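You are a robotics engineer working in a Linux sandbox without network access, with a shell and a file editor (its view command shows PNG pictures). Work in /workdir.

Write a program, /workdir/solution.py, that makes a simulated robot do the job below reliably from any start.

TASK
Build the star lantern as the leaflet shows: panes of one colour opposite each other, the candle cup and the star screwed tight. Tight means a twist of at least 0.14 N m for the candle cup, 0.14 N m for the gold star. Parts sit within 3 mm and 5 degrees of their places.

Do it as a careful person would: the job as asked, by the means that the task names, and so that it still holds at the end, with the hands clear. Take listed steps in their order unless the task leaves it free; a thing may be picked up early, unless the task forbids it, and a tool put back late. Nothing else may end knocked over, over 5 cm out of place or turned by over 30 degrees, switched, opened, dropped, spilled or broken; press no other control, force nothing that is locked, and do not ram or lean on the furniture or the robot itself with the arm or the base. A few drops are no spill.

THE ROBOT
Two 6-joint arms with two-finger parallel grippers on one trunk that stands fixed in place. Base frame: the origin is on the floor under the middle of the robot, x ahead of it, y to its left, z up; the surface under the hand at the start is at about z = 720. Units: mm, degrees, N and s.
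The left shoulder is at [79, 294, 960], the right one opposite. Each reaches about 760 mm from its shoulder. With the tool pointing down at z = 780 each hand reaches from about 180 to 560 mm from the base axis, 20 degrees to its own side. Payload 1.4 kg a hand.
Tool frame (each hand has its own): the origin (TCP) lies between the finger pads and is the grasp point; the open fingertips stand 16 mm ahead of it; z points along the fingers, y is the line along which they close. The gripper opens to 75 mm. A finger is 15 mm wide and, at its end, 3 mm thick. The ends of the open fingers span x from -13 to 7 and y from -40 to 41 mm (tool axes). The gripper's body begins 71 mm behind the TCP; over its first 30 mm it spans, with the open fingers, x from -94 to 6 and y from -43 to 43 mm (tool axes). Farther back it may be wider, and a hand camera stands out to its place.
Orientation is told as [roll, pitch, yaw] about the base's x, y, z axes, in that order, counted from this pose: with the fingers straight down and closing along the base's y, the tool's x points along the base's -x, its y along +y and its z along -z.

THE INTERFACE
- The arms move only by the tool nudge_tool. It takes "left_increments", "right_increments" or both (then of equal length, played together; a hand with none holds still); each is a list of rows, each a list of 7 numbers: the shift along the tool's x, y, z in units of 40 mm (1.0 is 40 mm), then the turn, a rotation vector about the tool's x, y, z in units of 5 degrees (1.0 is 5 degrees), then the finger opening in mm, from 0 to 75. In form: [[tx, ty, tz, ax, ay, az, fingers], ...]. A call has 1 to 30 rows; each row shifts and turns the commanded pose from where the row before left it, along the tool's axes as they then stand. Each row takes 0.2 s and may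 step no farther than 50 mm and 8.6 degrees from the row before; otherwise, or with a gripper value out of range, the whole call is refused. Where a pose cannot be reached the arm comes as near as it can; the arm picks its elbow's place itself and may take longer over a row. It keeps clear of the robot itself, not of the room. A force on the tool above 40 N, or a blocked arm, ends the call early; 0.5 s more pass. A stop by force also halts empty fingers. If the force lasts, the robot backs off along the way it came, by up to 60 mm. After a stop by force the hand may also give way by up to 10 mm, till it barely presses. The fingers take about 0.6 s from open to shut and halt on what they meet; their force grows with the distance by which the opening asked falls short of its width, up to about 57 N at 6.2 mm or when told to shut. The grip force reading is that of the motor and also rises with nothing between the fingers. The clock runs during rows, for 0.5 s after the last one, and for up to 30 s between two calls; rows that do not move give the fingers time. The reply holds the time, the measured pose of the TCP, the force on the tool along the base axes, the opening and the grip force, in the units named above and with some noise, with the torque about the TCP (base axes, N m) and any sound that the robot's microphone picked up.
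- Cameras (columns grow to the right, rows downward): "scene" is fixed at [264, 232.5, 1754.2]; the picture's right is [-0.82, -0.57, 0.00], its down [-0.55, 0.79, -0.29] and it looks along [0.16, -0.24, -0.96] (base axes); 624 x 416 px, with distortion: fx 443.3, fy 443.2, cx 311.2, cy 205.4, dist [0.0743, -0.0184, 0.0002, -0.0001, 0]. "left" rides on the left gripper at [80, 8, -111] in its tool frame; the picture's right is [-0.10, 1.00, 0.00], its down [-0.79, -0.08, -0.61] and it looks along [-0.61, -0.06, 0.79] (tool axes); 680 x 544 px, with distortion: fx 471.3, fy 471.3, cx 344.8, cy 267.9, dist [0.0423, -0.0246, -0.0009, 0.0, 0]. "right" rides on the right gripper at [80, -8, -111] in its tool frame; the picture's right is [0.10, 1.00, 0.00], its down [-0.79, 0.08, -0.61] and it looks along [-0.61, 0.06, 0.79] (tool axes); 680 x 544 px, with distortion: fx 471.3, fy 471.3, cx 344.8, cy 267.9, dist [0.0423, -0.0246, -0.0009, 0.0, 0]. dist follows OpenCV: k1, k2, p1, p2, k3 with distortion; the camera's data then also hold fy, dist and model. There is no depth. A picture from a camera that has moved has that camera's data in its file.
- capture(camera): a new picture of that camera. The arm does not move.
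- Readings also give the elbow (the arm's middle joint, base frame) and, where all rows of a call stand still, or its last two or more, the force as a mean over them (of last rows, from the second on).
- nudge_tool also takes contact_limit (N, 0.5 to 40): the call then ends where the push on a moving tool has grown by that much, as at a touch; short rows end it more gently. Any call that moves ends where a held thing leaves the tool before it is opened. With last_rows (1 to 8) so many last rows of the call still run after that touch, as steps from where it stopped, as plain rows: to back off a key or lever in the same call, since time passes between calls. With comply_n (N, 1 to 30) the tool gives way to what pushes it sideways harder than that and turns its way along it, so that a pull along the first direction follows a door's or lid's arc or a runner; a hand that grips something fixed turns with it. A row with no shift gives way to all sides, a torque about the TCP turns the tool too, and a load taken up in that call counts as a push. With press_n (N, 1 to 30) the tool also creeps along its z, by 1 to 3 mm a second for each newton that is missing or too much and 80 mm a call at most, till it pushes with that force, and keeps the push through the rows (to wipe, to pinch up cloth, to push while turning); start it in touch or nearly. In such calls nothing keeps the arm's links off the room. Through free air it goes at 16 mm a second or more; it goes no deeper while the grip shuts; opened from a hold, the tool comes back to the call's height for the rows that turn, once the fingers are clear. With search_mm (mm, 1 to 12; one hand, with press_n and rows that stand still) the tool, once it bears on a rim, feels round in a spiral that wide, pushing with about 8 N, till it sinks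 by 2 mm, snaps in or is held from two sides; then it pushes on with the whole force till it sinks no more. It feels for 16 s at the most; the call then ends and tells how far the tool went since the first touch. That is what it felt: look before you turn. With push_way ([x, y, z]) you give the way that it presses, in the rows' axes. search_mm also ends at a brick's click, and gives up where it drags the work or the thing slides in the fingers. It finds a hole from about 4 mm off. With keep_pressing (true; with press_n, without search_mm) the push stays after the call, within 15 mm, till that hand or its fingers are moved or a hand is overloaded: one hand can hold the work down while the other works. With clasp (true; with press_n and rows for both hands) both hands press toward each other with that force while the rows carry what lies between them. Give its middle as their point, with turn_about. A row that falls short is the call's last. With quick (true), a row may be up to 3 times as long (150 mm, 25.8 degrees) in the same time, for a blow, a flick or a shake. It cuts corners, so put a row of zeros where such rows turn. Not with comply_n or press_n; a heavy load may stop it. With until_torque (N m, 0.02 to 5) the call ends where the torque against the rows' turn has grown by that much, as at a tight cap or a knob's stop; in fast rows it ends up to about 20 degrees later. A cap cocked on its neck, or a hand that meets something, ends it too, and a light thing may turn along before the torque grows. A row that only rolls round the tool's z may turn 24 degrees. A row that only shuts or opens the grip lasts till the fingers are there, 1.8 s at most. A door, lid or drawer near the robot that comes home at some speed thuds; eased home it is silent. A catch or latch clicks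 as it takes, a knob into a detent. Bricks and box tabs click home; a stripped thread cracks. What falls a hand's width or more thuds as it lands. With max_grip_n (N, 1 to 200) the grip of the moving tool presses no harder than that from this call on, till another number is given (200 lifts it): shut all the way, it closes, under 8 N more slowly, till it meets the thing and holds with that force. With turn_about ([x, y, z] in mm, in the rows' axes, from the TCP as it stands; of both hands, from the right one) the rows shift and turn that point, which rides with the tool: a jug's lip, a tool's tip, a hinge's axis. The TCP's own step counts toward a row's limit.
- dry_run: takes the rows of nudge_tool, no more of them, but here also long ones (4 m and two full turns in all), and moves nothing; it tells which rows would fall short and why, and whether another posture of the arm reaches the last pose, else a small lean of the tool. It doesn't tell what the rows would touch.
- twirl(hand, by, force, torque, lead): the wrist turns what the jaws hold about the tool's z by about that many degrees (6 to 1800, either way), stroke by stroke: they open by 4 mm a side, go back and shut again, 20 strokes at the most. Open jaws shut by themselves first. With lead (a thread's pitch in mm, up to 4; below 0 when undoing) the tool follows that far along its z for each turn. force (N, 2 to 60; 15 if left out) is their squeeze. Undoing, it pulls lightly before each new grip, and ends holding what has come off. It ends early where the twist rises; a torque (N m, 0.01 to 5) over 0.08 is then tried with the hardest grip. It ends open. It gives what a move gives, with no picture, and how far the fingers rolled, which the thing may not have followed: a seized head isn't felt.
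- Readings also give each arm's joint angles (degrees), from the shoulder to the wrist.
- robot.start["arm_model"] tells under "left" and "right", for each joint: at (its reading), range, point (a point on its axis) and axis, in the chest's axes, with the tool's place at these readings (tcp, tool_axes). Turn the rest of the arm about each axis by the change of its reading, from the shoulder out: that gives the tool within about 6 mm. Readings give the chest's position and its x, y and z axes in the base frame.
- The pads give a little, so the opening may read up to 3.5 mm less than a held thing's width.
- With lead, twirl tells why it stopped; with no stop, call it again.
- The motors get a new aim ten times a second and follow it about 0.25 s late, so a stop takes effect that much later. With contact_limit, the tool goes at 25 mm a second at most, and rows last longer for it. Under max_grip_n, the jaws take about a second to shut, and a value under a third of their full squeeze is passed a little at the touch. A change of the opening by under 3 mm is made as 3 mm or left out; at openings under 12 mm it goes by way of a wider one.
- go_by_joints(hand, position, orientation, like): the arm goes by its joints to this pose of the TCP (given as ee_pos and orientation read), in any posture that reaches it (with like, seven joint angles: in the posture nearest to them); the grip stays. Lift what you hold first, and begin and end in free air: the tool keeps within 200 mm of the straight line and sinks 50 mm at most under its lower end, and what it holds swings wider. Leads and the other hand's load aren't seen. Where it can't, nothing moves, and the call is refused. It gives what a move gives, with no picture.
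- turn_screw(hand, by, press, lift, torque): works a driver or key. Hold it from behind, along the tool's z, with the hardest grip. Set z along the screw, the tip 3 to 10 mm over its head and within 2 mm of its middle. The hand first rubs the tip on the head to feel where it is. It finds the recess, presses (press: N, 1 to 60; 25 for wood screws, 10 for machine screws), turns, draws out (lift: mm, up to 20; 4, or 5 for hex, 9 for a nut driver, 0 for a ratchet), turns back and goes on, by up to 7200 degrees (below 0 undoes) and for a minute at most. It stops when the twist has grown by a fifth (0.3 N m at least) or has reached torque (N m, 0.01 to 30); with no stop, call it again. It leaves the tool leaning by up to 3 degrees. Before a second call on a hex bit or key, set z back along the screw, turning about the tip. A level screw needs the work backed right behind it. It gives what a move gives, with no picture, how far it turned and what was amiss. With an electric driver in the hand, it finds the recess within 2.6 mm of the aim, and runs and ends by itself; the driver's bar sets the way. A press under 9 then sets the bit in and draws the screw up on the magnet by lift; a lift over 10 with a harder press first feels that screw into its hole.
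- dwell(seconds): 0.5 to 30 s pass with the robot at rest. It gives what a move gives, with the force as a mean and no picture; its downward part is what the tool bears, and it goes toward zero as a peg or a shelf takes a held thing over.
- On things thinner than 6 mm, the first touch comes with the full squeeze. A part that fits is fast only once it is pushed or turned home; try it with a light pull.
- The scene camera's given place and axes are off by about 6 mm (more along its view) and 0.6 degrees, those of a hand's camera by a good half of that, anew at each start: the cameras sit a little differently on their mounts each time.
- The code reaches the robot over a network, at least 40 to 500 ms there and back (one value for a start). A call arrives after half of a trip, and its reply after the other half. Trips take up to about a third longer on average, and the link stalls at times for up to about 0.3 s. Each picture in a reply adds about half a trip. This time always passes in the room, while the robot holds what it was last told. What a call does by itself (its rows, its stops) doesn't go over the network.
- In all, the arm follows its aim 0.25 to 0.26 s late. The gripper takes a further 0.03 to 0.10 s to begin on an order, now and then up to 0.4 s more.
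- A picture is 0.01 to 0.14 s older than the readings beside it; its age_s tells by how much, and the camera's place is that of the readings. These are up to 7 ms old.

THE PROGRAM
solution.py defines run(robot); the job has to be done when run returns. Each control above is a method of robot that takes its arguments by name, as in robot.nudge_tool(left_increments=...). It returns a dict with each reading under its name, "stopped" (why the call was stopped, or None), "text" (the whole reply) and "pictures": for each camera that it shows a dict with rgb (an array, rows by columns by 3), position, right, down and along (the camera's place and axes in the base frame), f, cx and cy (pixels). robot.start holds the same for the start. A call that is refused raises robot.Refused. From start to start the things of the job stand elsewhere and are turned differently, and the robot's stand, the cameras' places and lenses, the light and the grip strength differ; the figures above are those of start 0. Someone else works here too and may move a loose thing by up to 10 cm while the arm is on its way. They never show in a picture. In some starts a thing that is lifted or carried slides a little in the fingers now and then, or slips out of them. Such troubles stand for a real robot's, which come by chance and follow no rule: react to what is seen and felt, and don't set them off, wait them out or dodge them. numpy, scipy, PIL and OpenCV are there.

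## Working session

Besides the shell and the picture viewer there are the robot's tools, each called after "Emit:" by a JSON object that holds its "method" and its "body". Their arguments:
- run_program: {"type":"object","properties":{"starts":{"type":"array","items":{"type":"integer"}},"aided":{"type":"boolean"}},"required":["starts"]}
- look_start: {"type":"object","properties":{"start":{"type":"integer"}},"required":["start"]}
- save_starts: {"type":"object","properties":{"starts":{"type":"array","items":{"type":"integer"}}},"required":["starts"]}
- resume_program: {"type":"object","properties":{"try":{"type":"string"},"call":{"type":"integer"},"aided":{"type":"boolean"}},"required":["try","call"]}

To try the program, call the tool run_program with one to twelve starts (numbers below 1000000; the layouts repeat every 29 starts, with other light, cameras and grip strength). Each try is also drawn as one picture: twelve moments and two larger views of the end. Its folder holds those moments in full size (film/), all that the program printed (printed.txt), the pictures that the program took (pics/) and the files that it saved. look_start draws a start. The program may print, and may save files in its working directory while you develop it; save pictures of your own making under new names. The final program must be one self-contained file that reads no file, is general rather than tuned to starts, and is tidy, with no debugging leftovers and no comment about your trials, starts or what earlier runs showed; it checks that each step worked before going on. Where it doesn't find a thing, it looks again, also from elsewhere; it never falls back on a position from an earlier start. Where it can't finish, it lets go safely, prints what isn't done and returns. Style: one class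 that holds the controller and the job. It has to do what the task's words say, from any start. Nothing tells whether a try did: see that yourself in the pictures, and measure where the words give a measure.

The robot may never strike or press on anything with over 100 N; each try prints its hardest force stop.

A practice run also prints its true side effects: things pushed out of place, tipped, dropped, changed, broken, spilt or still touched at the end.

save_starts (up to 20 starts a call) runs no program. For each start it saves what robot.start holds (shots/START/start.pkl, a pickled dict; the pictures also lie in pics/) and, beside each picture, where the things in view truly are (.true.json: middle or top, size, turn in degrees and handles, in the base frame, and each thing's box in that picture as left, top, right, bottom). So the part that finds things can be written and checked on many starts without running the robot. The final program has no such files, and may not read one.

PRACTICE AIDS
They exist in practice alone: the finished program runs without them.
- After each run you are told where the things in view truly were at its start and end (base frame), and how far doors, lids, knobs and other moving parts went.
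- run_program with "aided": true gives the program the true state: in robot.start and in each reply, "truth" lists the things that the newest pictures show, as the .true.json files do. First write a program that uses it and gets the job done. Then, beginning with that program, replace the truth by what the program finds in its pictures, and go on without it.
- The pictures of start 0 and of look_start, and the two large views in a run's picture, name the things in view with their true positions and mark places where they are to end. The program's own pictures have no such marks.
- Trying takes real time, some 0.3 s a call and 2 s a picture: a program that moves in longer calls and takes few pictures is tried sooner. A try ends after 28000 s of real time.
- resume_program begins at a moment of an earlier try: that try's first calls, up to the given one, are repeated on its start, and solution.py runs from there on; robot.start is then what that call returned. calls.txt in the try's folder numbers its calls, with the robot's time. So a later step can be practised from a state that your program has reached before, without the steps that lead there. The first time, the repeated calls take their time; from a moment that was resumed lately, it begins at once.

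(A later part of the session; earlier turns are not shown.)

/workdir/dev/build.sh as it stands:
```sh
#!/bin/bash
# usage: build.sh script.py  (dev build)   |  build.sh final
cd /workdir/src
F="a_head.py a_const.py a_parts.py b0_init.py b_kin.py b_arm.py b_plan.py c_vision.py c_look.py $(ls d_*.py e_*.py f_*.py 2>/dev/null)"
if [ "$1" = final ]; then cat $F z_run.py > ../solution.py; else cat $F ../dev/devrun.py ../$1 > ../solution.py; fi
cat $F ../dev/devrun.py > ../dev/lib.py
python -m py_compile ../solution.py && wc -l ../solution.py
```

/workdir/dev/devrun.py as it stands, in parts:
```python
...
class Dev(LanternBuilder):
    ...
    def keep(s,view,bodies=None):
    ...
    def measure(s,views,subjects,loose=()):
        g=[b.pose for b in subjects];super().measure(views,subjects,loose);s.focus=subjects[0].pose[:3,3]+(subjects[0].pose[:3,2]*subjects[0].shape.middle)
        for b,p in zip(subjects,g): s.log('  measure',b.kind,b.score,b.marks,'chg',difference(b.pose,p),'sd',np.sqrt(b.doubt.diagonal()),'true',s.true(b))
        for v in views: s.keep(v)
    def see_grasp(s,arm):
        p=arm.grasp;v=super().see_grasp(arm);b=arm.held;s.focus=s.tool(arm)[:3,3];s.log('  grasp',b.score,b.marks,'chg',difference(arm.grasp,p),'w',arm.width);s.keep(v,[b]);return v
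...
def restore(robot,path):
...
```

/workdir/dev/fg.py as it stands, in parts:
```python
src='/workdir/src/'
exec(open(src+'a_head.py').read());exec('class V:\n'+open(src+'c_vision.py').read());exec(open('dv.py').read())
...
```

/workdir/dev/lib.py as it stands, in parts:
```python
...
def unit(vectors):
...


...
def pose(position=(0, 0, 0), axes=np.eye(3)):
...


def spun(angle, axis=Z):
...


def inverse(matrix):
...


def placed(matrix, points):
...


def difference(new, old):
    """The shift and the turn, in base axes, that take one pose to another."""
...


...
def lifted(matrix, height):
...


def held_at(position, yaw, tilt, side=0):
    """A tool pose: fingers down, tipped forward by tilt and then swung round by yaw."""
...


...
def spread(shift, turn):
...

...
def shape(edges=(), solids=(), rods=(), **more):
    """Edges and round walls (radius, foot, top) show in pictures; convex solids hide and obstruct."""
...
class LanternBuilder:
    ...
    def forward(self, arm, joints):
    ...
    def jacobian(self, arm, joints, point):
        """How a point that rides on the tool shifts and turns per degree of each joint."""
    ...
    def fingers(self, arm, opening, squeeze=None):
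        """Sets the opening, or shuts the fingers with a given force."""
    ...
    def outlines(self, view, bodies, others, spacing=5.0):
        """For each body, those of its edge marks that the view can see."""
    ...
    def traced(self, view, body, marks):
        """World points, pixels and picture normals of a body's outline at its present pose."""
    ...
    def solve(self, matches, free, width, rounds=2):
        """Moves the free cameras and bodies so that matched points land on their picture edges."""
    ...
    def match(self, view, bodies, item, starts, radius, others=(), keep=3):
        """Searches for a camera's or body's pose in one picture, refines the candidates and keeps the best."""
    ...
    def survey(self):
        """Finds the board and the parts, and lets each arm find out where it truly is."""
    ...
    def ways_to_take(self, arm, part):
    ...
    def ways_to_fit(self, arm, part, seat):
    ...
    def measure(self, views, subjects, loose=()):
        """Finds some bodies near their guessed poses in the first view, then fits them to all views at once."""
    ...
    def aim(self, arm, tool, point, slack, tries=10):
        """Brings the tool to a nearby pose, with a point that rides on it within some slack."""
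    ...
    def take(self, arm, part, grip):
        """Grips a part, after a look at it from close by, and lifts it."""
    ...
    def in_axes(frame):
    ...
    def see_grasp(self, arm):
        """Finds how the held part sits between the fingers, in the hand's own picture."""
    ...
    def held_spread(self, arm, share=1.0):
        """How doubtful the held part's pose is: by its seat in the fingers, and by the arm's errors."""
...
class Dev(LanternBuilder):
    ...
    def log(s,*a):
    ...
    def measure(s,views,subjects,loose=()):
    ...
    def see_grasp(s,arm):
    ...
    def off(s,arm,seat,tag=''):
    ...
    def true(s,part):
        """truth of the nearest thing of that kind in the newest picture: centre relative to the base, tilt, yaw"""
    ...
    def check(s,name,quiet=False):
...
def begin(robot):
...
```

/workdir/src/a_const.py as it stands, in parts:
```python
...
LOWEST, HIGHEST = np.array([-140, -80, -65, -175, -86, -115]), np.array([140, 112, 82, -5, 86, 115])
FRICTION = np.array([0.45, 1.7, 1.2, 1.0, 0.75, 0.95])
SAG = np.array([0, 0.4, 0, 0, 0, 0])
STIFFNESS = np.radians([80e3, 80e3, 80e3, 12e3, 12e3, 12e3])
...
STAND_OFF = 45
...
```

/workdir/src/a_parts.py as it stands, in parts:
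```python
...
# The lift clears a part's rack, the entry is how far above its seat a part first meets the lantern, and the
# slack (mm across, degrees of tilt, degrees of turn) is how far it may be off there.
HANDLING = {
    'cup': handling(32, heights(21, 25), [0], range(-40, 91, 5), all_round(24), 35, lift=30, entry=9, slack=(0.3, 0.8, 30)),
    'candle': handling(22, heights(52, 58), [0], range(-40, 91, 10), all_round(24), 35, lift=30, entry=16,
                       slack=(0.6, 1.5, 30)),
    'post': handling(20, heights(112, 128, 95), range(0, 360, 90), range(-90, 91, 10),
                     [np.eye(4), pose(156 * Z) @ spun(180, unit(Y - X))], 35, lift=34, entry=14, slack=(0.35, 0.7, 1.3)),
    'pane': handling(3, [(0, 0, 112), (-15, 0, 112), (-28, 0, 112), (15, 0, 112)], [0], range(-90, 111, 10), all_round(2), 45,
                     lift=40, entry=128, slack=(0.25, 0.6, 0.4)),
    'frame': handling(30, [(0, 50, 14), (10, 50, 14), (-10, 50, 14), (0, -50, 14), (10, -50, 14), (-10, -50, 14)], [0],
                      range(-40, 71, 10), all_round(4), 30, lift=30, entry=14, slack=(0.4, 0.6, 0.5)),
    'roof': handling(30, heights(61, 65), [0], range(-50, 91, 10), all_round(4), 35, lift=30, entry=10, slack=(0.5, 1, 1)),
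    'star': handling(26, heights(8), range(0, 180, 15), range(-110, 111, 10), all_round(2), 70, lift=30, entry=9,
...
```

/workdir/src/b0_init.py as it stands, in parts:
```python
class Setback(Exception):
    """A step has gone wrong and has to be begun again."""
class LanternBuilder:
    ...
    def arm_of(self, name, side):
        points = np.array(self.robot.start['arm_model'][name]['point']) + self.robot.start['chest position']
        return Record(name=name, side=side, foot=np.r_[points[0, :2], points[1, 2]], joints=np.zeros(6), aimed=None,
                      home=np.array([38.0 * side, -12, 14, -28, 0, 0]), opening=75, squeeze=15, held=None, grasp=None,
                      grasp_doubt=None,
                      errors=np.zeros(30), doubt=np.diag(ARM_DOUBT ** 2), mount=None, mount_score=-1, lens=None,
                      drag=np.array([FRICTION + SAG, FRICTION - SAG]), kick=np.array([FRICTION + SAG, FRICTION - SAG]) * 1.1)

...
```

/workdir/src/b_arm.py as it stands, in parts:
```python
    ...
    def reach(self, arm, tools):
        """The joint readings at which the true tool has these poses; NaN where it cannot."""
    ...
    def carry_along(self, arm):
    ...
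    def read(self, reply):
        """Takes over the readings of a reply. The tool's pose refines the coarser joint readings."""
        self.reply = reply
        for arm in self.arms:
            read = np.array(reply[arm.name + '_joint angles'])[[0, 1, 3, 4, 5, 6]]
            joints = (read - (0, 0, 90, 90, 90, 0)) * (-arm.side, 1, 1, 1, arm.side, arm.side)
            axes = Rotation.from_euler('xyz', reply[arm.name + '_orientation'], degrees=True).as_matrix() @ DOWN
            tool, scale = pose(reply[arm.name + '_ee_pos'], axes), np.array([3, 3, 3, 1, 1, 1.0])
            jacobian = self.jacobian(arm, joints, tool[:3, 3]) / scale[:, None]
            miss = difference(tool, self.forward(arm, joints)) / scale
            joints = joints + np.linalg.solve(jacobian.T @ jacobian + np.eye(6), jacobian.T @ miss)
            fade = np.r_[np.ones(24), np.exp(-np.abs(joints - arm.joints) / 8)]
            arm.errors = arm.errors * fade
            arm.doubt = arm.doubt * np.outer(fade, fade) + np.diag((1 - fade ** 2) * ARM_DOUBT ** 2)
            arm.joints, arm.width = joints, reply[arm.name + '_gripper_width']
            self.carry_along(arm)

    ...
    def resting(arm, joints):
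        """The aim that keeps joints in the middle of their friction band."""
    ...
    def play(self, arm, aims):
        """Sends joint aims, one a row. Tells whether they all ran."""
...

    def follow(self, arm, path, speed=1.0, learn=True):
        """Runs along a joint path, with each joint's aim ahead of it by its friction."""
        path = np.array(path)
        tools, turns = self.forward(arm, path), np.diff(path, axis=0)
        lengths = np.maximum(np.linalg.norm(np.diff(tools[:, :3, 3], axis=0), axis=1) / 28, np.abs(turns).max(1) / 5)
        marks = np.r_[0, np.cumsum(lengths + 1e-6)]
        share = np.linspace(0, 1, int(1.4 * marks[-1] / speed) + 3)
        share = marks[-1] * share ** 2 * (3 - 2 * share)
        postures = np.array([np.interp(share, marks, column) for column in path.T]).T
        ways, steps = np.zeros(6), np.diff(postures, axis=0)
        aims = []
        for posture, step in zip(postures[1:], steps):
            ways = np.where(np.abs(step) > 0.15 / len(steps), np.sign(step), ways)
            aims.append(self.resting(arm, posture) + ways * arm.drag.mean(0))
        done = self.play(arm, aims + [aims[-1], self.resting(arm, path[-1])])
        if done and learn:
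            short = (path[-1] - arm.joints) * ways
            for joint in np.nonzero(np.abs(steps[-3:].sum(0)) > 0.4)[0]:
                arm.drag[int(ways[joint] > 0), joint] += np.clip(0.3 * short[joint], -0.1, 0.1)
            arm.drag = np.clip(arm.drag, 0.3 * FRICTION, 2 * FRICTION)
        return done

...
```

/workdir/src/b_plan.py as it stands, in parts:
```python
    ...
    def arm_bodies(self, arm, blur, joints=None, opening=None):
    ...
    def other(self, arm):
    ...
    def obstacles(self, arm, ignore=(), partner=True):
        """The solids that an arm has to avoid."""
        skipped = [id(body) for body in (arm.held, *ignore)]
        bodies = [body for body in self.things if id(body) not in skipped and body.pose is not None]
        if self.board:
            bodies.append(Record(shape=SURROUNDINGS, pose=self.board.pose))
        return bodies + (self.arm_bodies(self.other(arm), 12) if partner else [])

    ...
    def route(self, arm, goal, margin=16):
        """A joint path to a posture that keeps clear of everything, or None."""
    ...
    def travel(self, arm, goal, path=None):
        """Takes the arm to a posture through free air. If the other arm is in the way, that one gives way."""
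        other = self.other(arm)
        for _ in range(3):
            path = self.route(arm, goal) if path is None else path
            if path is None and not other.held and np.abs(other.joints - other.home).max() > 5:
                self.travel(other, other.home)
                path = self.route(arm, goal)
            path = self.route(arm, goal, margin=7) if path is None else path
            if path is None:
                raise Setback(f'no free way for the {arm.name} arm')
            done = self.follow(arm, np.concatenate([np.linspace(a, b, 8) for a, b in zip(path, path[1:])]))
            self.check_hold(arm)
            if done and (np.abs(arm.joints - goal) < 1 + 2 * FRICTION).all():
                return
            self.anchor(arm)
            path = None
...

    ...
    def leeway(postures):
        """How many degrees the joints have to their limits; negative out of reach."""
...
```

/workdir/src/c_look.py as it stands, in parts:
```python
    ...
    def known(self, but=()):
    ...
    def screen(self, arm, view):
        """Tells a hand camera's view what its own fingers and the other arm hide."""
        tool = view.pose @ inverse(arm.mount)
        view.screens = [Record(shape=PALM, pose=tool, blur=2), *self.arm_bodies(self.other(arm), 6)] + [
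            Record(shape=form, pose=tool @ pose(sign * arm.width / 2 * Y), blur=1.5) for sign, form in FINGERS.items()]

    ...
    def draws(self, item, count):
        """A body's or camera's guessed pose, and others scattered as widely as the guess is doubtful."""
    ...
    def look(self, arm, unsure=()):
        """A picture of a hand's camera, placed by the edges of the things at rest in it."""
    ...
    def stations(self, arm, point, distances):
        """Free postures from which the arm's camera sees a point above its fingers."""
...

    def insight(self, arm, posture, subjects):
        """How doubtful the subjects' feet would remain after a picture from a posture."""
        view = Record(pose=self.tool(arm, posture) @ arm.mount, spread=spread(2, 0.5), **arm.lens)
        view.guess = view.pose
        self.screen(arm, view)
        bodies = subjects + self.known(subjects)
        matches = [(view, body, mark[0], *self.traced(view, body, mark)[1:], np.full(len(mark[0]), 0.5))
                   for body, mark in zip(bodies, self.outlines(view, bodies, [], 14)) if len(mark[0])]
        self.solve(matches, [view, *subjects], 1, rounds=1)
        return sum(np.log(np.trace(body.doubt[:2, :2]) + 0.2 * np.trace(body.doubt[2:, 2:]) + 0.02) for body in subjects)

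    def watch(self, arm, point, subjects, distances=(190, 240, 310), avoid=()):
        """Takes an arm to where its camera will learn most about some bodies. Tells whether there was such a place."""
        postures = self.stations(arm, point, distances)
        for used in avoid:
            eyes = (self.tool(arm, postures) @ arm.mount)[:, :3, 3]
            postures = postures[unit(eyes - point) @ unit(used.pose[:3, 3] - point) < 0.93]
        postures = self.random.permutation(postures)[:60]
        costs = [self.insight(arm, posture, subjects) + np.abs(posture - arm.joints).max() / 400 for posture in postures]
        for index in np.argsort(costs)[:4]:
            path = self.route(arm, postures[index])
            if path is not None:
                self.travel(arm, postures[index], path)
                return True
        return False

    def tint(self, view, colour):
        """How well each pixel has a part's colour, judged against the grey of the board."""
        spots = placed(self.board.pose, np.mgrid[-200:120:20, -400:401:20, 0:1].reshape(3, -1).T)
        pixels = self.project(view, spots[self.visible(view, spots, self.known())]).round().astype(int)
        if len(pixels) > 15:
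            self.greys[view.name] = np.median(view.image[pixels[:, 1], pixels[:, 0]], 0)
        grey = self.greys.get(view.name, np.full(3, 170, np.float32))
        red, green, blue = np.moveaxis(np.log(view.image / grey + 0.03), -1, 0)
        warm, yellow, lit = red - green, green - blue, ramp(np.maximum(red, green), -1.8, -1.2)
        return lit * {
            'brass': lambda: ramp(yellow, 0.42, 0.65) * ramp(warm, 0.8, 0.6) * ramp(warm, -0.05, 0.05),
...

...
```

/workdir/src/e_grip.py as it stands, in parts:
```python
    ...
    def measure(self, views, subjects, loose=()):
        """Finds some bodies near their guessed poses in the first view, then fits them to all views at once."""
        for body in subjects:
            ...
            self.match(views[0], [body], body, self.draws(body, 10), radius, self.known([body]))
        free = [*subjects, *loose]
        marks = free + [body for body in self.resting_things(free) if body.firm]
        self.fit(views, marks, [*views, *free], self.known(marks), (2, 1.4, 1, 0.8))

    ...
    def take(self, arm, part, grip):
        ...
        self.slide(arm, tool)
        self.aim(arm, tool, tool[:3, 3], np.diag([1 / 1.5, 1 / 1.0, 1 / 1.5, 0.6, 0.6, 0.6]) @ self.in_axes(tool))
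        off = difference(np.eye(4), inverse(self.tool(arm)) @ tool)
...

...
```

Emit:
{"method": "resume_program", "body": {"try": "012_start0", "call": 89, "aided": true}}

```text
start 0: the program ran to its end; ended at 216 s after 16 calls; force stops 0; side effects: farol post is still touched; picture: runs/014_start0/film.png
truly, at the start (base frame, mm): short candle middle [415.0, -103.0, 765.0], turned -8.0 degrees; grooved post middle [430.0, 210.0, 807.0], turned -90.0 degrees; grooved post middle [430.0, 270.0, 807.0], turned -90.0 degrees; grooved post middle [430.0, 330.0, 807.0], turned -90.0 degrees; grooved post middle [430.0, 390.0, 807.0], turned -90.0 degrees; red pane middle [440.0, -217.0, 793.0], turned 0.0 degrees; green pane middle [440.0, -269.0, 793.0], turned 0.0 degrees; red pane middle [440.0, -321.0, 793.0], turned 0.0 degrees; green pane middle [440.0, -373.0, 793.0], turned 0.0 degrees; top frame middle [588.0, 276.0, 738.0], turned -38.0 degrees; tin roof middle [600.0, -240.0, 768.0], turned -90.0 degrees; candle cup middle [415.0, -41.0, 744.0], turned -148.0 degrees; gold star middle [357.0, -75.0, 737.0], turned 36.0 degrees; lantern board middle [515.0, 10.0, 734.0], turned -90.0 degrees; lantern base middle [560.0, 10.0, 742.0], turned -90.0 degrees; yellow t-shirt middle [685.0, -532.0, 758.0], its own corners (two of the hem, then the upper outer ends) [[687.0, -605.0, 721.0], [677.0, -544.0, 721.0], [771.0, -477.0, 721.0], [605.0, -586.0, 721.0]], the middle of its top edge [687.0, -452.0, 732.0], 18% lying open
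truly, at the end (base frame, mm): short candle middle [415.0, -103.0, 765.0], turned -8.0 degrees; grooved post middle [510.0, -41.0, 817.0], turned -180.0 degrees; grooved post middle [430.0, 270.0, 807.0], turned -90.0 degrees; grooved post middle [430.0, 330.0, 807.0], turned -90.0 degrees; grooved post middle [430.0, 390.0, 807.0], turned -90.0 degrees; red pane middle [440.0, -217.0, 793.0], turned 0.0 degrees; green pane middle [440.0, -269.0, 793.0], turned 0.0 degrees; green pane middle [440.0, -373.0, 793.0], turned 0.0 degrees; top frame middle [588.0, 276.0, 738.0], turned -38.0 degrees; tin roof middle [600.0, -240.0, 768.0], turned -90.0 degrees; candle cup middle [415.0, -41.0, 744.0], turned -148.0 degrees; gold star middle [357.0, -75.0, 737.0], turned 36.0 degrees; lantern board middle [515.0, 10.0, 734.0], turned -90.0 degrees; lantern base middle [560.0, 9.0, 742.0], turned -90.0 degrees; lantern leaflet middle [820.0, 107.0, 853.0], turned -84.0 degrees
```

```bash
cd /workdir; grep -v "look r" runs/014_start0/log.txt | cut -c1-430
```

```text
[89 192s] ['stopped', 'text', 'time', 'left_ee_pos', 'left_orientation', 'left_wrist_force', 'left_wrist_torque', 'left_gripper_width', 'left_grip_force', 'left_joint angles', 'left_elbow', 'right_ee_pos', 'right_orientation', 'right_wrist_force', 'right_wrist_torque', 'right_gripper_width', 'right_grip_force', 'right_joint angles', 'right_elbow', 'chest position', 'chest axes', 'taken', 'truth', 'pictures', 'arm_model']
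[91 194s] (0, 0, 0) post [-1.42 -2.2   1.59 -1.04  0.97  0.06] base [ 0.36 -0.84 -0.15  0.18 -0.15  0.04] [-0.9  0.8 -1.6] t0 y-180.0 F [-4.7  2.3  0.6] []
[93 197s] (4, 0, 0) post [ 1.61 -0.52  0.3  -0.16 -0.05  0.42] base [ 0.82 -0.75 -0.05  0.13 -0.11  0.28] [-0.5  0.3 -0.3] t0 y-180.0 F [-11.1   3.6  -2.2] []
[95 200s] (-4, 0, 0) post [-2.4  -2.    1.83 -1.12  1.18  0.19] base [-0.17 -0.6  -0.07  0.16 -0.14 -0.24] [-0.2  0.5 -1.8] t0 y-180.0 F [-1.2  3.6  0.3] []
[97 204s] (0, 4, 0) post [-1.82 -0.87  1.3  -1.06  1.3   0.22] base [-0.24 -0.44  0.04  0.1  -0.11 -0.32] [-1.   0.4 -1.3] t0 y-180.0 F [-3.5 -2.6 -0.5] []
[99 206s] (0, -4, 0) post [-2.1  -4.25  2.83 -1.58  1.29 -0.09] base [ 0.01 -1.35 -0.04  0.14 -0.13  0.16] [ 0.4  1.1 -1.8] t0 y-180.0 F [ 4.4  1.  -0.3] []
[101 210s] (0, 0, 0) post [-1.84 -3.87  2.55 -1.43  1.18 -0.  ] base [-0.03 -1.36 -0.01  0.12 -0.12  0.15] [ 0.3  0.9 -1.5] t0 y-180.0 F [-2.5  1.5 -0.7] []
[103 213s] (0, 0, 2) post [-0.44 -2.67  2.62 -0.36  0.15  0.15] base [-0.   -1.34 -0.03  0.13 -0.12  0.2 ] [ 0.3  1.2 -0.6] t0 y-180.0 F [-3.  1. -3.] []
[105 215s] (0, 0, 4) post [-0.18 -2.84  6.54 -0.38  0.21 -0.1 ] base [ 0.1  -1.32 -0.04  0.14 -0.12  0.17] [-0.1  1.3 -0.5] t0 y-180.0 F [-3.7  3.  -6.2] []
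```

```bash
cd /workdir
python - <<'E'
def sub(f,a,b,n=1):
    s=open('/workdir/src/'+f).read();assert a in s,(f,a);open('/workdir/src/'+f,'w').write(s.replace(a,b) if n==0 else s.replace(a,b,n))
sub('a_const.py',"FRICTION = np.array([0.45, 1.7, 1.2, 1.0, 0.75, 0.95])","FRICTION = np.array([0.55, 1.7, 1.2, 1.0, 0.8, 0.97])\nBACKLASH = np.array([0.13, 0.02, 0.02, 0.02, 0.07, 0.04])")
sub('b_arm.py',"            fade = np.r_","            joints = np.clip(arm.joints, joints - BACKLASH, joints + BACKLASH)\n            fade = np.r_")
sub('b_arm.py','''    def follow(self, arm, path, speed=1.0, learn=True):
        """Runs along a joint path, with each joint's aim ahead of it by its friction."""''','''    def lean(self, arm, joints, force, point):
        """How far the aims must lie beyond the joints for a point on the tool to bear on something with a force."""
        return np.degrees(self.jacobian(arm, joints, point)[:3].T @ force) / STIFFNESS

    def follow(self, arm, path, speed=1.0, learn=True, push=None):
        """Runs along a joint path, with each joint's aim ahead of it by its friction, or keeping up a push."""''')
sub('b_arm.py','''            aims.append(self.resting(arm, posture) + ways * arm.drag.mean(0))
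        done = self.play(arm, aims + [aims[-1], self.resting(arm, path[-1])])''','''            lean = self.lean(arm, posture, *push) if push else 0
            aims.append(self.resting(arm, posture) + ways * arm.drag.mean(0) + lean)
        done = self.play(arm, aims + [aims[-1], aims[-1] if push else self.resting(arm, path[-1])])''')
sub('b_plan.py',"        return bodies + (self.arm_bodies(self.other(arm), 12) if partner else [])","        other = self.other(arm)\n        postures = [other.joints, *other.soon] if partner else []\n        return bodies + [body for posture in postures for body in self.arm_bodies(other, 12, posture)]")
sub('b0_init.py',"grasp_doubt=None,","grasp_doubt=None, soon=[],")
s=open('/workdir/src/c_look.py').read()
a=s.index("    def insight(");b=s.index("    def tint(")
s=s[:a]+'''    def insight(self, arm, posture, subjects):
        """How doubtful, measured by their slack, some bodies would remain after a picture from a posture."""
        view = Record(pose=self.tool(arm, posture) @ arm.mount, spread=spread(2, 0.5), **arm.lens)
        view.guess = view.pose
        self.screen(arm, view)
        bodies = subjects + self.known(subjects)
        matches = [(view, body, mark[0], *self.traced(view, body, mark)[1:], np.full(len(mark[0]), 0.5))
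                   for body, mark in zip(bodies, self.outlines(view, bodies, [], 14)) if len(mark[0])]
        for body in subjects:
            body.guess = body.pose
        self.solve(matches, [view, *subjects], 1, rounds=1)
        return sum(np.log(self.vagueness(body) + 0.3) for body in subjects)

    def tolerance(self, body):
        """Turns a body's error in base axes into shares of its slack."""
        return np.diag(1 / np.array(HANDLING[body.kind].slack)) @ self.in_axes(body.pose) if body.kind in HANDLING else np.eye(6)

    def vagueness(self, body):
        return np.trace(self.tolerance(body) @ body.doubt @ self.tolerance(body).T)

    def watch(self, arm, point, subjects, distances=(170, 215, 270, 330), avoid=()):
        """Takes an arm to where its camera will learn most about some bodies. Tells whether there was such a place."""
        postures = self.stations(arm, point, distances)
        for used in avoid:
            eyes = (self.tool(arm, postures) @ arm.mount)[:, :3, 3]
            postures = postures[unit(eyes - point) @ unit(used.pose[:3, 3] - point) < 0.93]
        postures = self.random.permutation(postures)[:70]
        costs = [self.insight(arm, posture, subjects) + np.abs(posture - arm.joints).max() / 400 for posture in postures]
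        for index in np.argsort(costs)[:4]:
            path = self.route(arm, postures[index])
            if path is not None:
                self.travel(arm, postures[index], path)
                return True
        return False

'''+s[b:]
open('/workdir/src/c_look.py','w').write(s)
s=open('/workdir/src/a_parts.py').read()
s=s.replace("slack=(0.3, 0.8, 30)","slack=(0.4, 0.4, 2, 1.2, 1.2, 30)").replace("slack=(0.6, 1.5, 30)","slack=(0.8, 0.8, 2, 2, 2, 30)").replace("slack=(0.35, 0.7, 1.3)","slack=(0.5, 0.5, 2, 1.2, 1.2, 1.5)").replace("slack=(0.25, 0.6, 0.4)","slack=(0.5, 0.3, 2, 1, 0.7, 0.4)").replace("slack=(0.4, 0.6, 0.5)","slack=(0.5, 0.5, 2, 0.7, 0.7, 0.5)").replace("slack=(0.5, 1, 1)","slack=(0.5, 0.5, 2, 1, 1, 1)")
s=s.replace("slack (mm across, degrees of tilt, degrees of turn) is","slack (shifts and turns in its own axes) is")
open('/workdir/src/a_parts.py','w').write(s)
E
cat > src/f_fit.py <<'E'

    # ---------------------------------------------------------------- fitting a part

    def observe(self, arm, targets, before=None):
        """Measures the held part, and what it is to be fitted to, with the other hand's camera.

        With before, an earlier measurement (grasp, doubt) from another side is taken in. Gives the view, or None.
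        """
        part, view = arm.held, self.look(self.other(arm))
        part.guess, part.spread = part.pose, self.held_spread(arm)
        if before:
            part.guess, part.spread = self.tool(arm) @ before[0], 3 * before[1] + spread(0.25, 0.1)
        for body in targets:
            body.guess, body.spread = body.pose, self.play_of(body)
        self.measure([view], [part], targets)
        seen = view.sure and part.score > 0.45 and part.marks > 25
        if seen:
            arm.grasp = inverse(self.tool(arm)) @ part.pose
        self.carry_along(arm)
        return view if seen else None

    @staticmethod
    def play_of(body):
        """How far a part of the lantern may have shifted since it was last seen."""
        return spread((0.6, 0.6, 0.03), (0.3, 0.3, 0.5) if body.kind == 'post' else (0.03, 0.03, 0.5))

    def line_up(self, arm, seat, enough, gap=5.0):
        """Holds the part a little above its entry, so that the shoulder alone will swing it in.

        Tells whether it was there already.
        """
        part = arm.held
        entry = lifted(seat, HANDLING[part.kind].entry)
        goal = self.reach(arm, entry @ inverse(arm.grasp))
        swing = self.jacobian(arm, goal, entry[:3, 3])[:, 1]
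        above = self.tool(arm, goal + gap / swing[2] * np.eye(6)[1])
        along_swing = np.eye(6)
        along_swing[:2, 2] = -swing[:2] / swing[2]
        weights = self.tolerance(part) @ along_swing
        if np.linalg.norm(weights @ difference(above @ arm.grasp, part.pose)) < enough:
            return True
        self.aim(arm, above, (above @ arm.grasp)[:3, 3], weights)
        return False

    def bring(self, arm, seat_of, targets):
        """Carries the held part over its seat and lines it up, as seen from two sides."""
        part, watcher, entry = arm.held, self.other(arm), HANDLING[arm.held.kind].entry
        tool = seat_of() @ inverse(arm.grasp)
        self.travel(arm, self.reach(arm, lifted(tool, entry + 22)))
        soon = self.reach(arm, np.array([tool, tool @ pose(-STAND_OFF * Z)]))
        arm.soon, before, views = soon[self.leeway(soon) > 0], None, []
        part.spread = self.held_spread(arm)
        for enough in (3, 1.3):
            self.watch(watcher, part.pose[:3, 3] + 10 * Z, [part], avoid=views)
            for _ in range(5):
                view = self.observe(arm, targets, before)
                if view is None:
                    raise Setback(f'the {part.kind} is not seen in the hand')
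                if self.line_up(arm, seat_of(), enough):
                    break
            before, views, part.spread = (arm.grasp, part.doubt), [view], 3 * part.doubt
        return before

    def swing_down(self, arm, depth):
        """Lowers the held part with the shoulder alone."""
        swing = self.jacobian(arm, arm.joints, arm.held.pose[:3, 3])[:, 1]
        start, shoulder = self.resting(arm, arm.joints), np.eye(6)[1]
        turns = np.linspace(0.8 * arm.drag[1, 1], arm.drag[1, 1] - depth / swing[2], 6)
        self.play(arm, [start + turn * shoulder for turn in turns])

    def press(self, arm, force, point, steps=4):
        """Leans the joints' aims so that a point on the tool bears on what it touches with a force."""
        lean = self.lean(arm, arm.joints, force, point)
        goal = self.resting(arm, arm.joints) + lean + np.clip(lean, -arm.drag.mean(0), arm.drag.mean(0))
        return self.play(arm, np.linspace(arm.aimed, goal, steps + 1)[1:])
E
cat > t/common.py <<'E'
def choose(L,parts,seat,pick=None):
    out=[]
    for arm in L.arms:
        f=L.ways_to_fit(arm,parts[0],seat)
        if pick: f=pick(arm,f)
        for p in parts:
            t=L.ways_to_take(arm,p);tot=t.max(0)+f.max(0)+HANDLING[p.kind].merits;n=tot.argmax();out.append((tot[n],arm,p,n,t[:,n].argmax(),f[:,n].argmax()))
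    s,arm,p,n,a,b=max(out,key=lambda e:e[0]);w=HANDLING[p.kind];p.pose=p.pose@w.turns[a];L.log('plan',s,arm.name,p.kind,n,a,b)
    return arm,p,w.grips[n],w.turns[b]
def runs_of(arm,f):
    ok=np.isfinite(f);n=np.zeros(f.shape);alive=ok.copy()
    for k in range(1,8): alive&=np.roll(ok,k,0);n+=alive
    return f+0.4*n
E
cat t/common.py > t/s5.py; cat >> t/s5.py <<'E'
def run(robot):
    L=begin(robot);L.survey();L.check('survey')
    arm,p,grip,turn=choose(L,[L.cup],L.base.pose@pose(18*Z),runs_of);seat=lambda:L.base.pose@pose(18*Z)@turn
    L.take(arm,p,grip);L.see_grasp(arm);L.check('held')
    b=L.bring(arm,seat,[L.base]);L.check('lined');L.off(arm,seat())
    L.swing_down(arm,p.pose[2,3]-seat()[2,3]-5);L.off(arm,seat(),'swung');L.observe(arm,[L.base],b);L.off(arm,seat())
    L.press(arm,-2.5*Z,p.pose[:3,3]);L.observe(arm,[L.base],b);L.off(arm,seat(),'press');L.check('pressed')
    for k in range(3):
        t0=L.tool(arm);c=pose(p.pose[:3,3])
        path=L.reach(arm,np.array([c@spun(-a)@inverse(c)@t0 for a in range(0,31,3)]))
        if np.isnan(path).any(): break
        L.follow(arm,path,0.5,False,(-2.5*Z,c[:3,3]));L.off(arm,seat(),'turned');L.log(L.reply[arm.name+'_wrist_torque']);L.observe(arm,[L.base])
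    L.check('turned')
E
dev/build.sh t/s5.py
```

```text
1454 ../solution.py
```

Emit:
{"method": "run_program", "body": {"starts": [0], "aided": true}}

```text
start 0: the program crashed; ended at 138 s after 51 calls; force stops 0; side effects: farol cup is still touched; picture: runs/015_start0/film.png
truly, at the start (base frame, mm): short candle middle [415.0, -103.0, 765.0], turned -8.0 degrees; grooved post middle [430.0, 210.0, 807.0], turned -90.0 degrees; grooved post middle [430.0, 270.0, 807.0], turned -90.0 degrees; grooved post middle [430.0, 330.0, 807.0], turned -90.0 degrees; grooved post middle [430.0, 390.0, 807.0], turned -90.0 degrees; red pane middle [440.0, -217.0, 793.0], turned 0.0 degrees; green pane middle [440.0, -269.0, 793.0], turned 0.0 degrees; red pane middle [440.0, -321.0, 793.0], turned 0.0 degrees; green pane middle [440.0, -373.0, 793.0], turned 0.0 degrees; top frame middle [588.0, 276.0, 738.0], turned -38.0 degrees; tin roof middle [600.0, -240.0, 768.0], turned -90.0 degrees; candle cup middle [415.0, -41.0, 744.0], turned -148.0 degrees; gold star middle [357.0, -75.0, 737.0], turned 36.0 degrees; lantern board middle [515.0, 10.0, 734.0], turned -90.0 degrees; lantern base middle [560.0, 10.0, 742.0], turned -90.0 degrees; yellow t-shirt middle [685.0, -532.0, 758.0], its own corners (two of the hem, then the upper outer ends) [[687.0, -605.0, 721.0], [677.0, -544.0, 721.0], [771.0, -477.0, 721.0], [605.0, -586.0, 721.0]], the middle of its top edge [687.0, -452.0, 732.0], 18% lying open
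truly, at the end (base frame, mm): short candle middle [415.0, -103.0, 765.0], turned -8.0 degrees; grooved post middle [430.0, 210.0, 807.0], turned -90.0 degrees; grooved post middle [430.0, 270.0, 807.0], turned -90.0 degrees; grooved post middle [430.0, 330.0, 807.0], turned -90.0 degrees; grooved post middle [430.0, 390.0, 807.0], turned -90.0 degrees; red pane middle [440.0, -217.0, 793.0], turned 0.0 degrees; green pane middle [440.0, -269.0, 793.0], turned 0.0 degrees; red pane middle [440.0, -321.0, 793.0], turned 0.0 degrees; green pane middle [440.0, -373.0, 793.0], turned 0.0 degrees; top frame middle [588.0, 276.0, 738.0], turned -38.0 degrees; tin roof middle [600.0, -240.0, 768.0], turned -90.0 degrees; candle cup middle [562.0, 12.0, 775.0], turned -133.0 degrees; gold star middle [357.0, -75.0, 737.0], turned 36.0 degrees; lantern base middle [560.0, 10.0, 742.0], turned -90.0 degrees; lantern board middle [515.0, 10.0, 734.0], turned -90.0 degrees; lantern leaflet middle [820.0, 107.0, 853.0], turned -84.0 degrees
Traceback (most recent call last):
  File "solution.py", line 1446, in run
    b=L.bring(arm,seat,[L.base]);L.check('lined');L.off(arm,seat())
  File "solution.py", line 1325, in bring
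    raise Setback(f'the {part.kind} is not seen in the hand')
<run_path>.Setback: the cup is not seen in the hand
```

```bash
cd /workdir; tail -n +8 runs/015_start0/log.txt | cut -c1-200
```

```text
[23 83s] plan 6.72 left cup 43 0 1
[27 94s] look left sure 0.74 356 chg [ 3.77 -1.42  0.35  0.52  0.24 -0.12] cpu 0.8
[27 94s]   measure cup 0.71 121 chg [ 1.1  -1.01  0.23  0.07 -0.04 -0.05] sd [0.45 0.19 0.21 0.21 0.21 2.6 ] true [-0.4 -0.2 -0.2] t0 y-148.0
[39 114s]   trim False 10 [ 1.35  0.01 -1.07 -0.18 -0.02 -0.26] -> [ 1.4   0.03 -1.19 -0.14 -0.01 -0.26]
[42 118s]   grasp 0.74 114 chg [ 0.09  0.05  0.21  0.04 -0.18 -0.03] w 31.1
[42 118s] CHECKPOINT held 42
[45 129s] look right sure 0.7 480 chg [ 2.97  4.16 -0.9   0.61 -0.3   0.54] cpu 0.5
[45 129s]   measure cup 0.68 27 chg [-0.26  0.07  0.49 -0.02  0.36 -0.  ] sd [0.87 1.8  0.75 0.82 0.96 0.77] true [ 0.9  2.3 -1.1] t1 y-132.0
[50 138s]   trim True 4 [ 4.31 -0.11  1.96 -0.37 -0.68  0.45] -> [ 0.08  0.2  -0.23 -0.51  0.37  0.54]
[51 138s] look right sure 0.74 592 chg [ 0.4   0.59 -0.05 -0.05 -0.08 -0.05] cpu 0.7
[51 138s]   measure cup 0.72 24 chg [ 0.    0.58  0.55  0.21 -0.49  0.03] sd [0.88 1.83 0.93 0.82 0.99 0.78] true [ 0.9  2.8 -1.5] t1 y-133.0
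```

```bash
cd /workdir; python dev/sv.py 015 27,42,45,51 0 500
```

```text
(no output)
```

View /workdir/tmp/m.png

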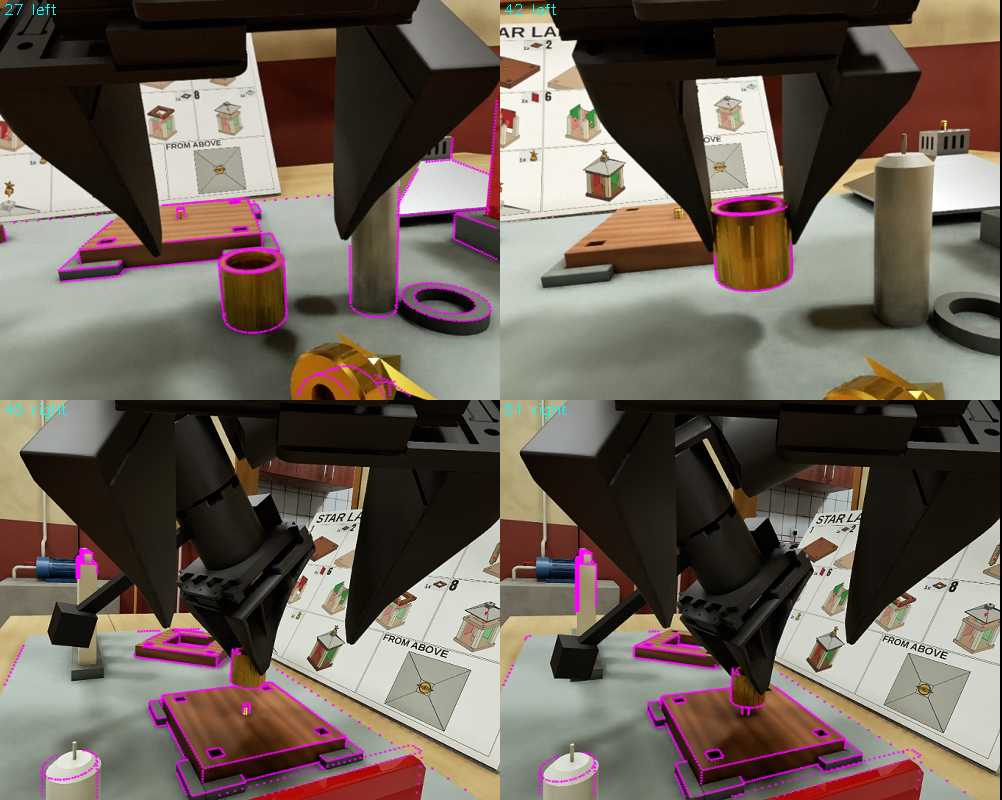

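```bash
cd /workdir; cat > dev/ed.py <<'E'
def sub(f,a,b,n=1):
    p='/workdir/src/'+f if '/' not in f else '/workdir/'+f
    s=open(p).read();assert a in s,(f,a);open(p,'w').write(s.replace(a,b) if n==0 else s.replace(a,b,n))
def between(f,a,b,new):
    p='/workdir/src/'+f if '/' not in f else '/workdir/'+f
    s=open(p).read();i=s.index(a);j=s.index(b,i+1) if b else len(s);open(p,'w').write(s[:i]+new+s[j:])
E
python - <<'E'
exec(open('/workdir/dev/ed.py').read())
between('f_fit.py',"    def observe(","    @staticmethod\n    def play_of",'''    def observe(self, arm, targets, before=None):
        """Measures the held part, and what it is to be fitted to, with both hands' cameras.

        With before, an earlier measurement (pose on the tool as read, doubt) is taken in. Gives the other hand's view.
        """
        part, views = arm.held, [self.look(self.other(arm)), self.look(arm)]
        part.guess, part.spread = part.pose, self.held_spread(arm)
        if before:
            part.guess, part.spread = self.forward(arm, arm.joints) @ before[0], 3 * before[1] + spread(0.25, 0.1)
        for body in targets:
            body.guess, body.spread = body.pose, self.play_of(body)
        self.measure([view for view in views if view.sure] or views[:1], [part], targets)
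        if part.score < 0.45 or part.marks < 25:
            raise Setback(f'the {part.kind} is not seen in the hand')
        arm.grasp = inverse(self.tool(arm)) @ part.pose
        return views[0]

''')
between('f_fit.py',"        part.spread = self.held_spread(arm)\n        for enough","    def swing_down",'''        part.spread = self.held_spread(arm)
        for last in (False, True):
            self.watch(watcher, part.pose[:3, 3] + 10 * Z, [part], avoid=views)
            for _ in range(6):
                view = self.observe(arm, targets, before)
                last = last or self.vagueness(part) < 0.5
                if self.line_up(arm, seat_of(), 1.4 if last else 3):
                    break
            before, views, part.spread = (inverse(self.forward(arm, arm.joints)) @ part.pose, part.doubt), [view], 3 * part.doubt
            if last:
                return before

''')
between('e_grip.py',"        for body in subjects:\n            distance","        free = [*subjects",'''        for body in subjects:
            view = max(views, key=lambda view: len(self.outlines(view, [body], self.known([body]))[0][0]))
            distance = np.linalg.norm(view.pose[:3, 3] - placed(body.pose, body.shape.middle * Z))
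            shift, turn = np.sqrt([body.spread.diagonal()[:3].max(), body.spread.diagonal()[3:5].max()])
            radius = 4 + 2.5 * min(shift + turn, 14) * view.focal[0] / distance
            self.match(view, [body], body, self.draws(body, 10), radius, self.known([body]))
''')
sub('e_grip.py',"in the first view, then","where they show best, then")
sub('e_grip.py',"self.known(marks), (2, 1.4, 1, 0.8))","self.known(marks))")
sub('e_grip.py',"np.diag([1 / 1.5, 1 / 1.0, 1 / 1.5, 0.6, 0.6, 0.6])","np.diag([0.4, 0.8, 0.4, 0.6, 0.5, 0.6])")
sub('c_look.py',"*self.arm_bodies(self.other(arm), 6)]","*self.arm_bodies(self.other(arm), 4)]")
sub('dev/devrun.py',"for v in views: s.keep(v)","for v in views: s.keep(v)\n        if subjects[0].kind in HANDLING: s.log('    vague',s.vagueness(subjects[0]))")
E
cat t/common.py > t/s5.py; cat >> t/s5.py <<'E'
def run(robot):
    L=restore(robot,'/workdir/runs/015_start0/ck/held.pkl');arm=L.arms[0];p=arm.held;turn=spun(15);seat=lambda:L.base.pose@pose(18*Z)@turn
    b=L.bring(arm,seat,[L.base]);L.check('lined');L.off(arm,seat())
    L.swing_down(arm,p.pose[2,3]-seat()[2,3]-5);L.off(arm,seat(),'swung');L.observe(arm,[L.base]);L.off(arm,seat())
    L.press(arm,-2.5*Z,p.pose[:3,3]);L.observe(arm,[L.base]);L.off(arm,seat(),'press');L.check('pressed')
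    for k in range(3):
        t0=L.tool(arm);c=pose(p.pose[:3,3])
        path=L.reach(arm,np.array([c@spun(-a)@inverse(c)@t0 for a in range(0,31,3)]))
        if np.isnan(path).any(): break
        L.follow(arm,path,0.5,False,(-2.5*Z,c[:3,3]));L.off(arm,seat(),'turned');L.log(L.reply[arm.name+'_wrist_torque']);L.observe(arm,[L.base])
    L.check('turned')
E
dev/build.sh t/s5.py
```

```text
1453 ../solution.py
```

Emit:
{"method": "resume_program", "body": {"try": "015_start0", "call": 42, "aided": true}}

```text
start 0: the program ran to its end; ended at 186 s after 35 calls; force stops 0; side effects: farol cup is still touched; picture: runs/016_start0/film.png
truly, at the start (base frame, mm): short candle middle [415.0, -103.0, 765.0], turned -8.0 degrees; grooved post middle [430.0, 210.0, 807.0], turned -90.0 degrees; grooved post middle [430.0, 270.0, 807.0], turned -90.0 degrees; grooved post middle [430.0, 330.0, 807.0], turned -90.0 degrees; grooved post middle [430.0, 390.0, 807.0], turned -90.0 degrees; red pane middle [440.0, -217.0, 793.0], turned 0.0 degrees; green pane middle [440.0, -269.0, 793.0], turned 0.0 degrees; red pane middle [440.0, -321.0, 793.0], turned 0.0 degrees; green pane middle [440.0, -373.0, 793.0], turned 0.0 degrees; top frame middle [588.0, 276.0, 738.0], turned -38.0 degrees; tin roof middle [600.0, -240.0, 768.0], turned -90.0 degrees; candle cup middle [415.0, -41.0, 744.0], turned -148.0 degrees; gold star middle [357.0, -75.0, 737.0], turned 36.0 degrees; lantern board middle [515.0, 10.0, 734.0], turned -90.0 degrees; lantern base middle [560.0, 10.0, 742.0], turned -90.0 degrees; yellow t-shirt middle [685.0, -532.0, 758.0], its own corners (two of the hem, then the upper outer ends) [[687.0, -605.0, 721.0], [677.0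, -544.0, 721.0], [771.0, -477.0, 721.0], [605.0, -586.0, 721.0]], the middle of its top edge [687.0, -452.0, 732.0], 18% lying open
truly, at the end (base frame, mm): short candle middle [415.0, -103.0, 765.0], turned -8.0 degrees; grooved post middle [430.0, 210.0, 807.0], turned -90.0 degrees; grooved post middle [430.0, 270.0, 807.0], turned -90.0 degrees; grooved post middle [430.0, 330.0, 807.0], turned -90.0 degrees; grooved post middle [430.0, 390.0, 807.0], turned -90.0 degrees; red pane middle [440.0, -217.0, 793.0], turned 0.0 degrees; green pane middle [440.0, -269.0, 793.0], turned 0.0 degrees; red pane middle [440.0, -321.0, 793.0], turned 0.0 degrees; green pane middle [440.0, -373.0, 793.0], turned 0.0 degrees; top frame middle [588.0, 276.0, 738.0], turned -38.0 degrees; tin roof middle [600.0, -240.0, 768.0], turned -90.0 degrees; candle cup middle [560.0, 10.0, 766.0], turned 140.0 degrees; gold star middle [356.0, -75.0, 737.0], turned 36.0 degrees; lantern base middle [560.0, 10.0, 742.0], turned -90.0 degrees; lantern board middle [515.0, 10.0, 734.0], turned -90.0 degrees; lantern leaflet middle [820.0, 107.0, 853.0], turned -84.0 degrees
```

```bash
cd /workdir; grep -v "look r" runs/016_start0/log.txt | cut -c1-190
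```

```text
[46 129s] look left sure 0.81 199 chg [ 1.14  1.76  0.15 -0.05  0.07  0.31] cpu 0.5
[46 129s]   measure cup 0.73 147 chg [-0.25 -0.18  0.08 -0.15  0.12  0.  ] sd [0.25 0.21 0.11 0.23 0.22 0.72] true [-0.1  0.1  0. ] t1 y-132.0
[46 129s]     vague 0.73
[57 148s]   trim False 10 [ 3.11 -1.08  1.74 -0.3  -0.79  0.22] -> [ 0.49  0.06  0.74  0.8   0.1  -1.33]
[59 148s] look left sure 0.86 213 chg [ 0.26  0.58 -0.09  0.15  0.12 -0.05] cpu 0.5
[59 148s]   measure cup 0.69 147 chg [-0.09 -0.06 -0.03  0.06  0.01  0.01] sd [0.26 0.19 0.09 0.23 0.22 0.71] true [ 0.2 -0.1 -0.8] t1 y-131.0
[59 148s]     vague 0.73
[62 156s] look left sure 0.84 215 chg [ 0.09  0.1  -0.03  0.01 -0.03 -0.06] cpu 0.4
[62 156s]   measure cup 0.69 137 chg [ 0.1  -0.07  0.05 -0.01  0.    0.01] sd [0.22 0.17 0.08 0.21 0.19 1.21] true [ 0.3 -0.2 -0.5] t1 y-131.0
[62 156s]     vague 0.54
[62 156s] CHECKPOINT lined 62
[62 156s]   off  [ 0.74 -0.89 12.47 -0.87 -0.34  1.2 ] F [ 1.  -1.8 -0.2] aim-q [ 0.    0.   -0.08 -0.   -0.01 -0.26] w 31.1
[63 160s]   off swung [-0.22 -0.21  9.32 -0.67 -0.08  1.2 ] F [-3.5  2.1  2.7] aim-q [ 0.    1.92 -0.01 -0.    0.    0.  ] w 31.1
[65 160s] look left sure 0.84 213 chg [-0.03 -0.17  0.08 -0.01 -0.02  0.04] cpu 0.5
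[65 160s]   measure cup 0.69 136 chg [-0.22 -0.08  0.08 -0.03  0.02  0.01] sd [0.23 0.18 0.09 0.23 0.22 0.71] true [ 0.4  0.2 -0.4] t1 y-131.0
[65 160s]     vague 0.62
[65 160s]   off  [-0.45 -0.33  9.45 -0.7  -0.06  1.2 ] F [-3.5  2.1  2.7] aim-q [ 0.    1.92 -0.01 -0.    0.    0.  ] w 31.1
[68 164s] look left sure 0.79 221 chg [ 0.58 -0.33  0.43 -0.07 -0.15  0.03] cpu 0.4
[68 164s]   measure cup 0.7 137 chg [ 0.37 -0.15  0.33 -0.03 -0.07 -0.01] sd [0.24 0.18 0.09 0.23 0.22 0.7 ] true [ 0.  -0.1  0.1] t1 y-131.0
[68 164s]     vague 0.64
[68 164s]   off press [-0.99  0.06  7.92 -0.61  0.11  1.19] F [-0.6  0.8  3.5] aim-q [ 0.    1.9   1.11  2.19 -1.47 -0.14] w 31.1
[68 164s] CHECKPOINT pressed 68
[69 171s]   off turned [ -0.02   1.99   4.48  -0.27   0.09 -28.44] F [ 5.4 -4.7 -1.1] aim-q [ 0.56 -0.94  1.47  1.2  -1.56 -0.79] w 31.1
[69 171s] [0.05, -0.24, 0.15]
[71 171s] look left sure 0.81 220 chg [ 0.21 -1.83  0.09  0.07  0.   -0.24] cpu 0.4
[71 171s]   measure cup 0.7 151 chg [-0.31  0.18 -0.54  0.11 -0.08 -0.01] sd [0.22 0.17 0.08 0.23 0.21 0.72] true [-0.5 -0.2 -0.1] t0 y-161.0
[71 171s]     vague 0.57
[72 178s]   off turned [  0.79   2.11   2.28   0.02   0.21 -58.05] F [-8.6  3.6  4. ] aim-q [ 0.57  2.52 -0.53  2.89 -1.12 -1.04] w 31.1
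[72 178s] [-0.15, -0.26, 0.12]
[74 178s] look left sure 0.78 310 chg [-1.34 -2.31  1.4  -0.02 -0.08  0.13] cpu 0.3
[74 178s]   measure cup 0.72 160 chg [ 0.58 -0.04  0.74 -0.04 -0.35 -0.01] sd [0.17 0.19 0.08 0.23 0.23 0.71] true [ 0.1 -0.4  0.1] t0 y170.0
[74 178s]     vague 0.49
[75 184s]   off turned [  1.65   1.59   3.61   0.19  -0.27 -87.49] F [-10.6   3.6   4.5] aim-q [ 0.59  2.67 -0.46  2.52 -0.44 -1.01] w 31.1
[75 184s] [-0.05, -0.07, 0.13]
[77 184s] look left sure 0.82 372 chg [-1.94 -1.88  0.85 -0.02  0.01  0.19] cpu 0.6
[77 184s]   measure cup 0.7 166 chg [-0.45  0.05 -0.44  0.05  0.12 -0.01] sd [0.15 0.27 0.08 0.22 0.21 0.7 ] true [ 0.4 -0.4  0.1] t0 y140.0
[77 184s]     vague 0.67
[77 184s] CHECKPOINT turned 77
```

```bash
cd /workdir; cat > t/s6.py <<'E'
def run(robot):
    L=restore(robot,'/workdir/runs/016_start0/ck/turned.pkl');arm=L.arms[0];p=arm.held;grip=held_at((0,0,23),0,35)
    quiet=L.log;seat=lambda:L.base.pose@pose(18*Z)
    L.play(arm,[L.resting(arm,arm.joints)]*2);L.fingers(arm,48);L.play(arm,[arm.aimed]*2);arm.held=None
    h=p.pose[2,3]-seat()[2,3]
    for k,F in enumerate([10]*12+[10,15,20,30,45,60]):
        arc=lambda a,b:L.reach(arm,np.array([seat()@pose(h*Z)@spun(y)@grip for y in np.linspace(a,b,20)]))
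        L.follow(arm,np.r_[[arm.joints],arc(-70,15)],1,False)
        L.fingers(arm,0,F);w=arm.width;gf=L.reply['left_grip_force']
        L.follow(arm,arc(15,-70),0.8,False,(-2*Z,seat()[:3,3]))
        r=L.reply;lag=difference(L.tool(arm),seat()@pose(h*Z)@spun(-70)@grip)
        L.play(arm,[L.resting(arm,arm.joints)]*2);L.fingers(arm,48);L.play(arm,[arm.aimed]*2)
        L.log=lambda *a:0;v=L.look(arm,[p]);p.guess=p.pose;p.spread=spread(1,0.3);L.base.guess=L.base.pose;L.base.spread=L.play_of(L.base);L.measure([v],[p],[L.base]);L.log=quiet
        h=p.pose[2,3]-seat()[2,3]
        L.log(k,F,'w',w,gf,'T',r['left_wrist_torque'],'lag',lag,'h',h,L.true(p),[l for l in r['text'].split('\n') if 'sound' in l.lower() or 'hear' in l.lower()])
        if k==11: L.log=None;del L.log;L.check('tight')
E
dev/build.sh t/s6.py
```

```text
1445 ../solution.py
```

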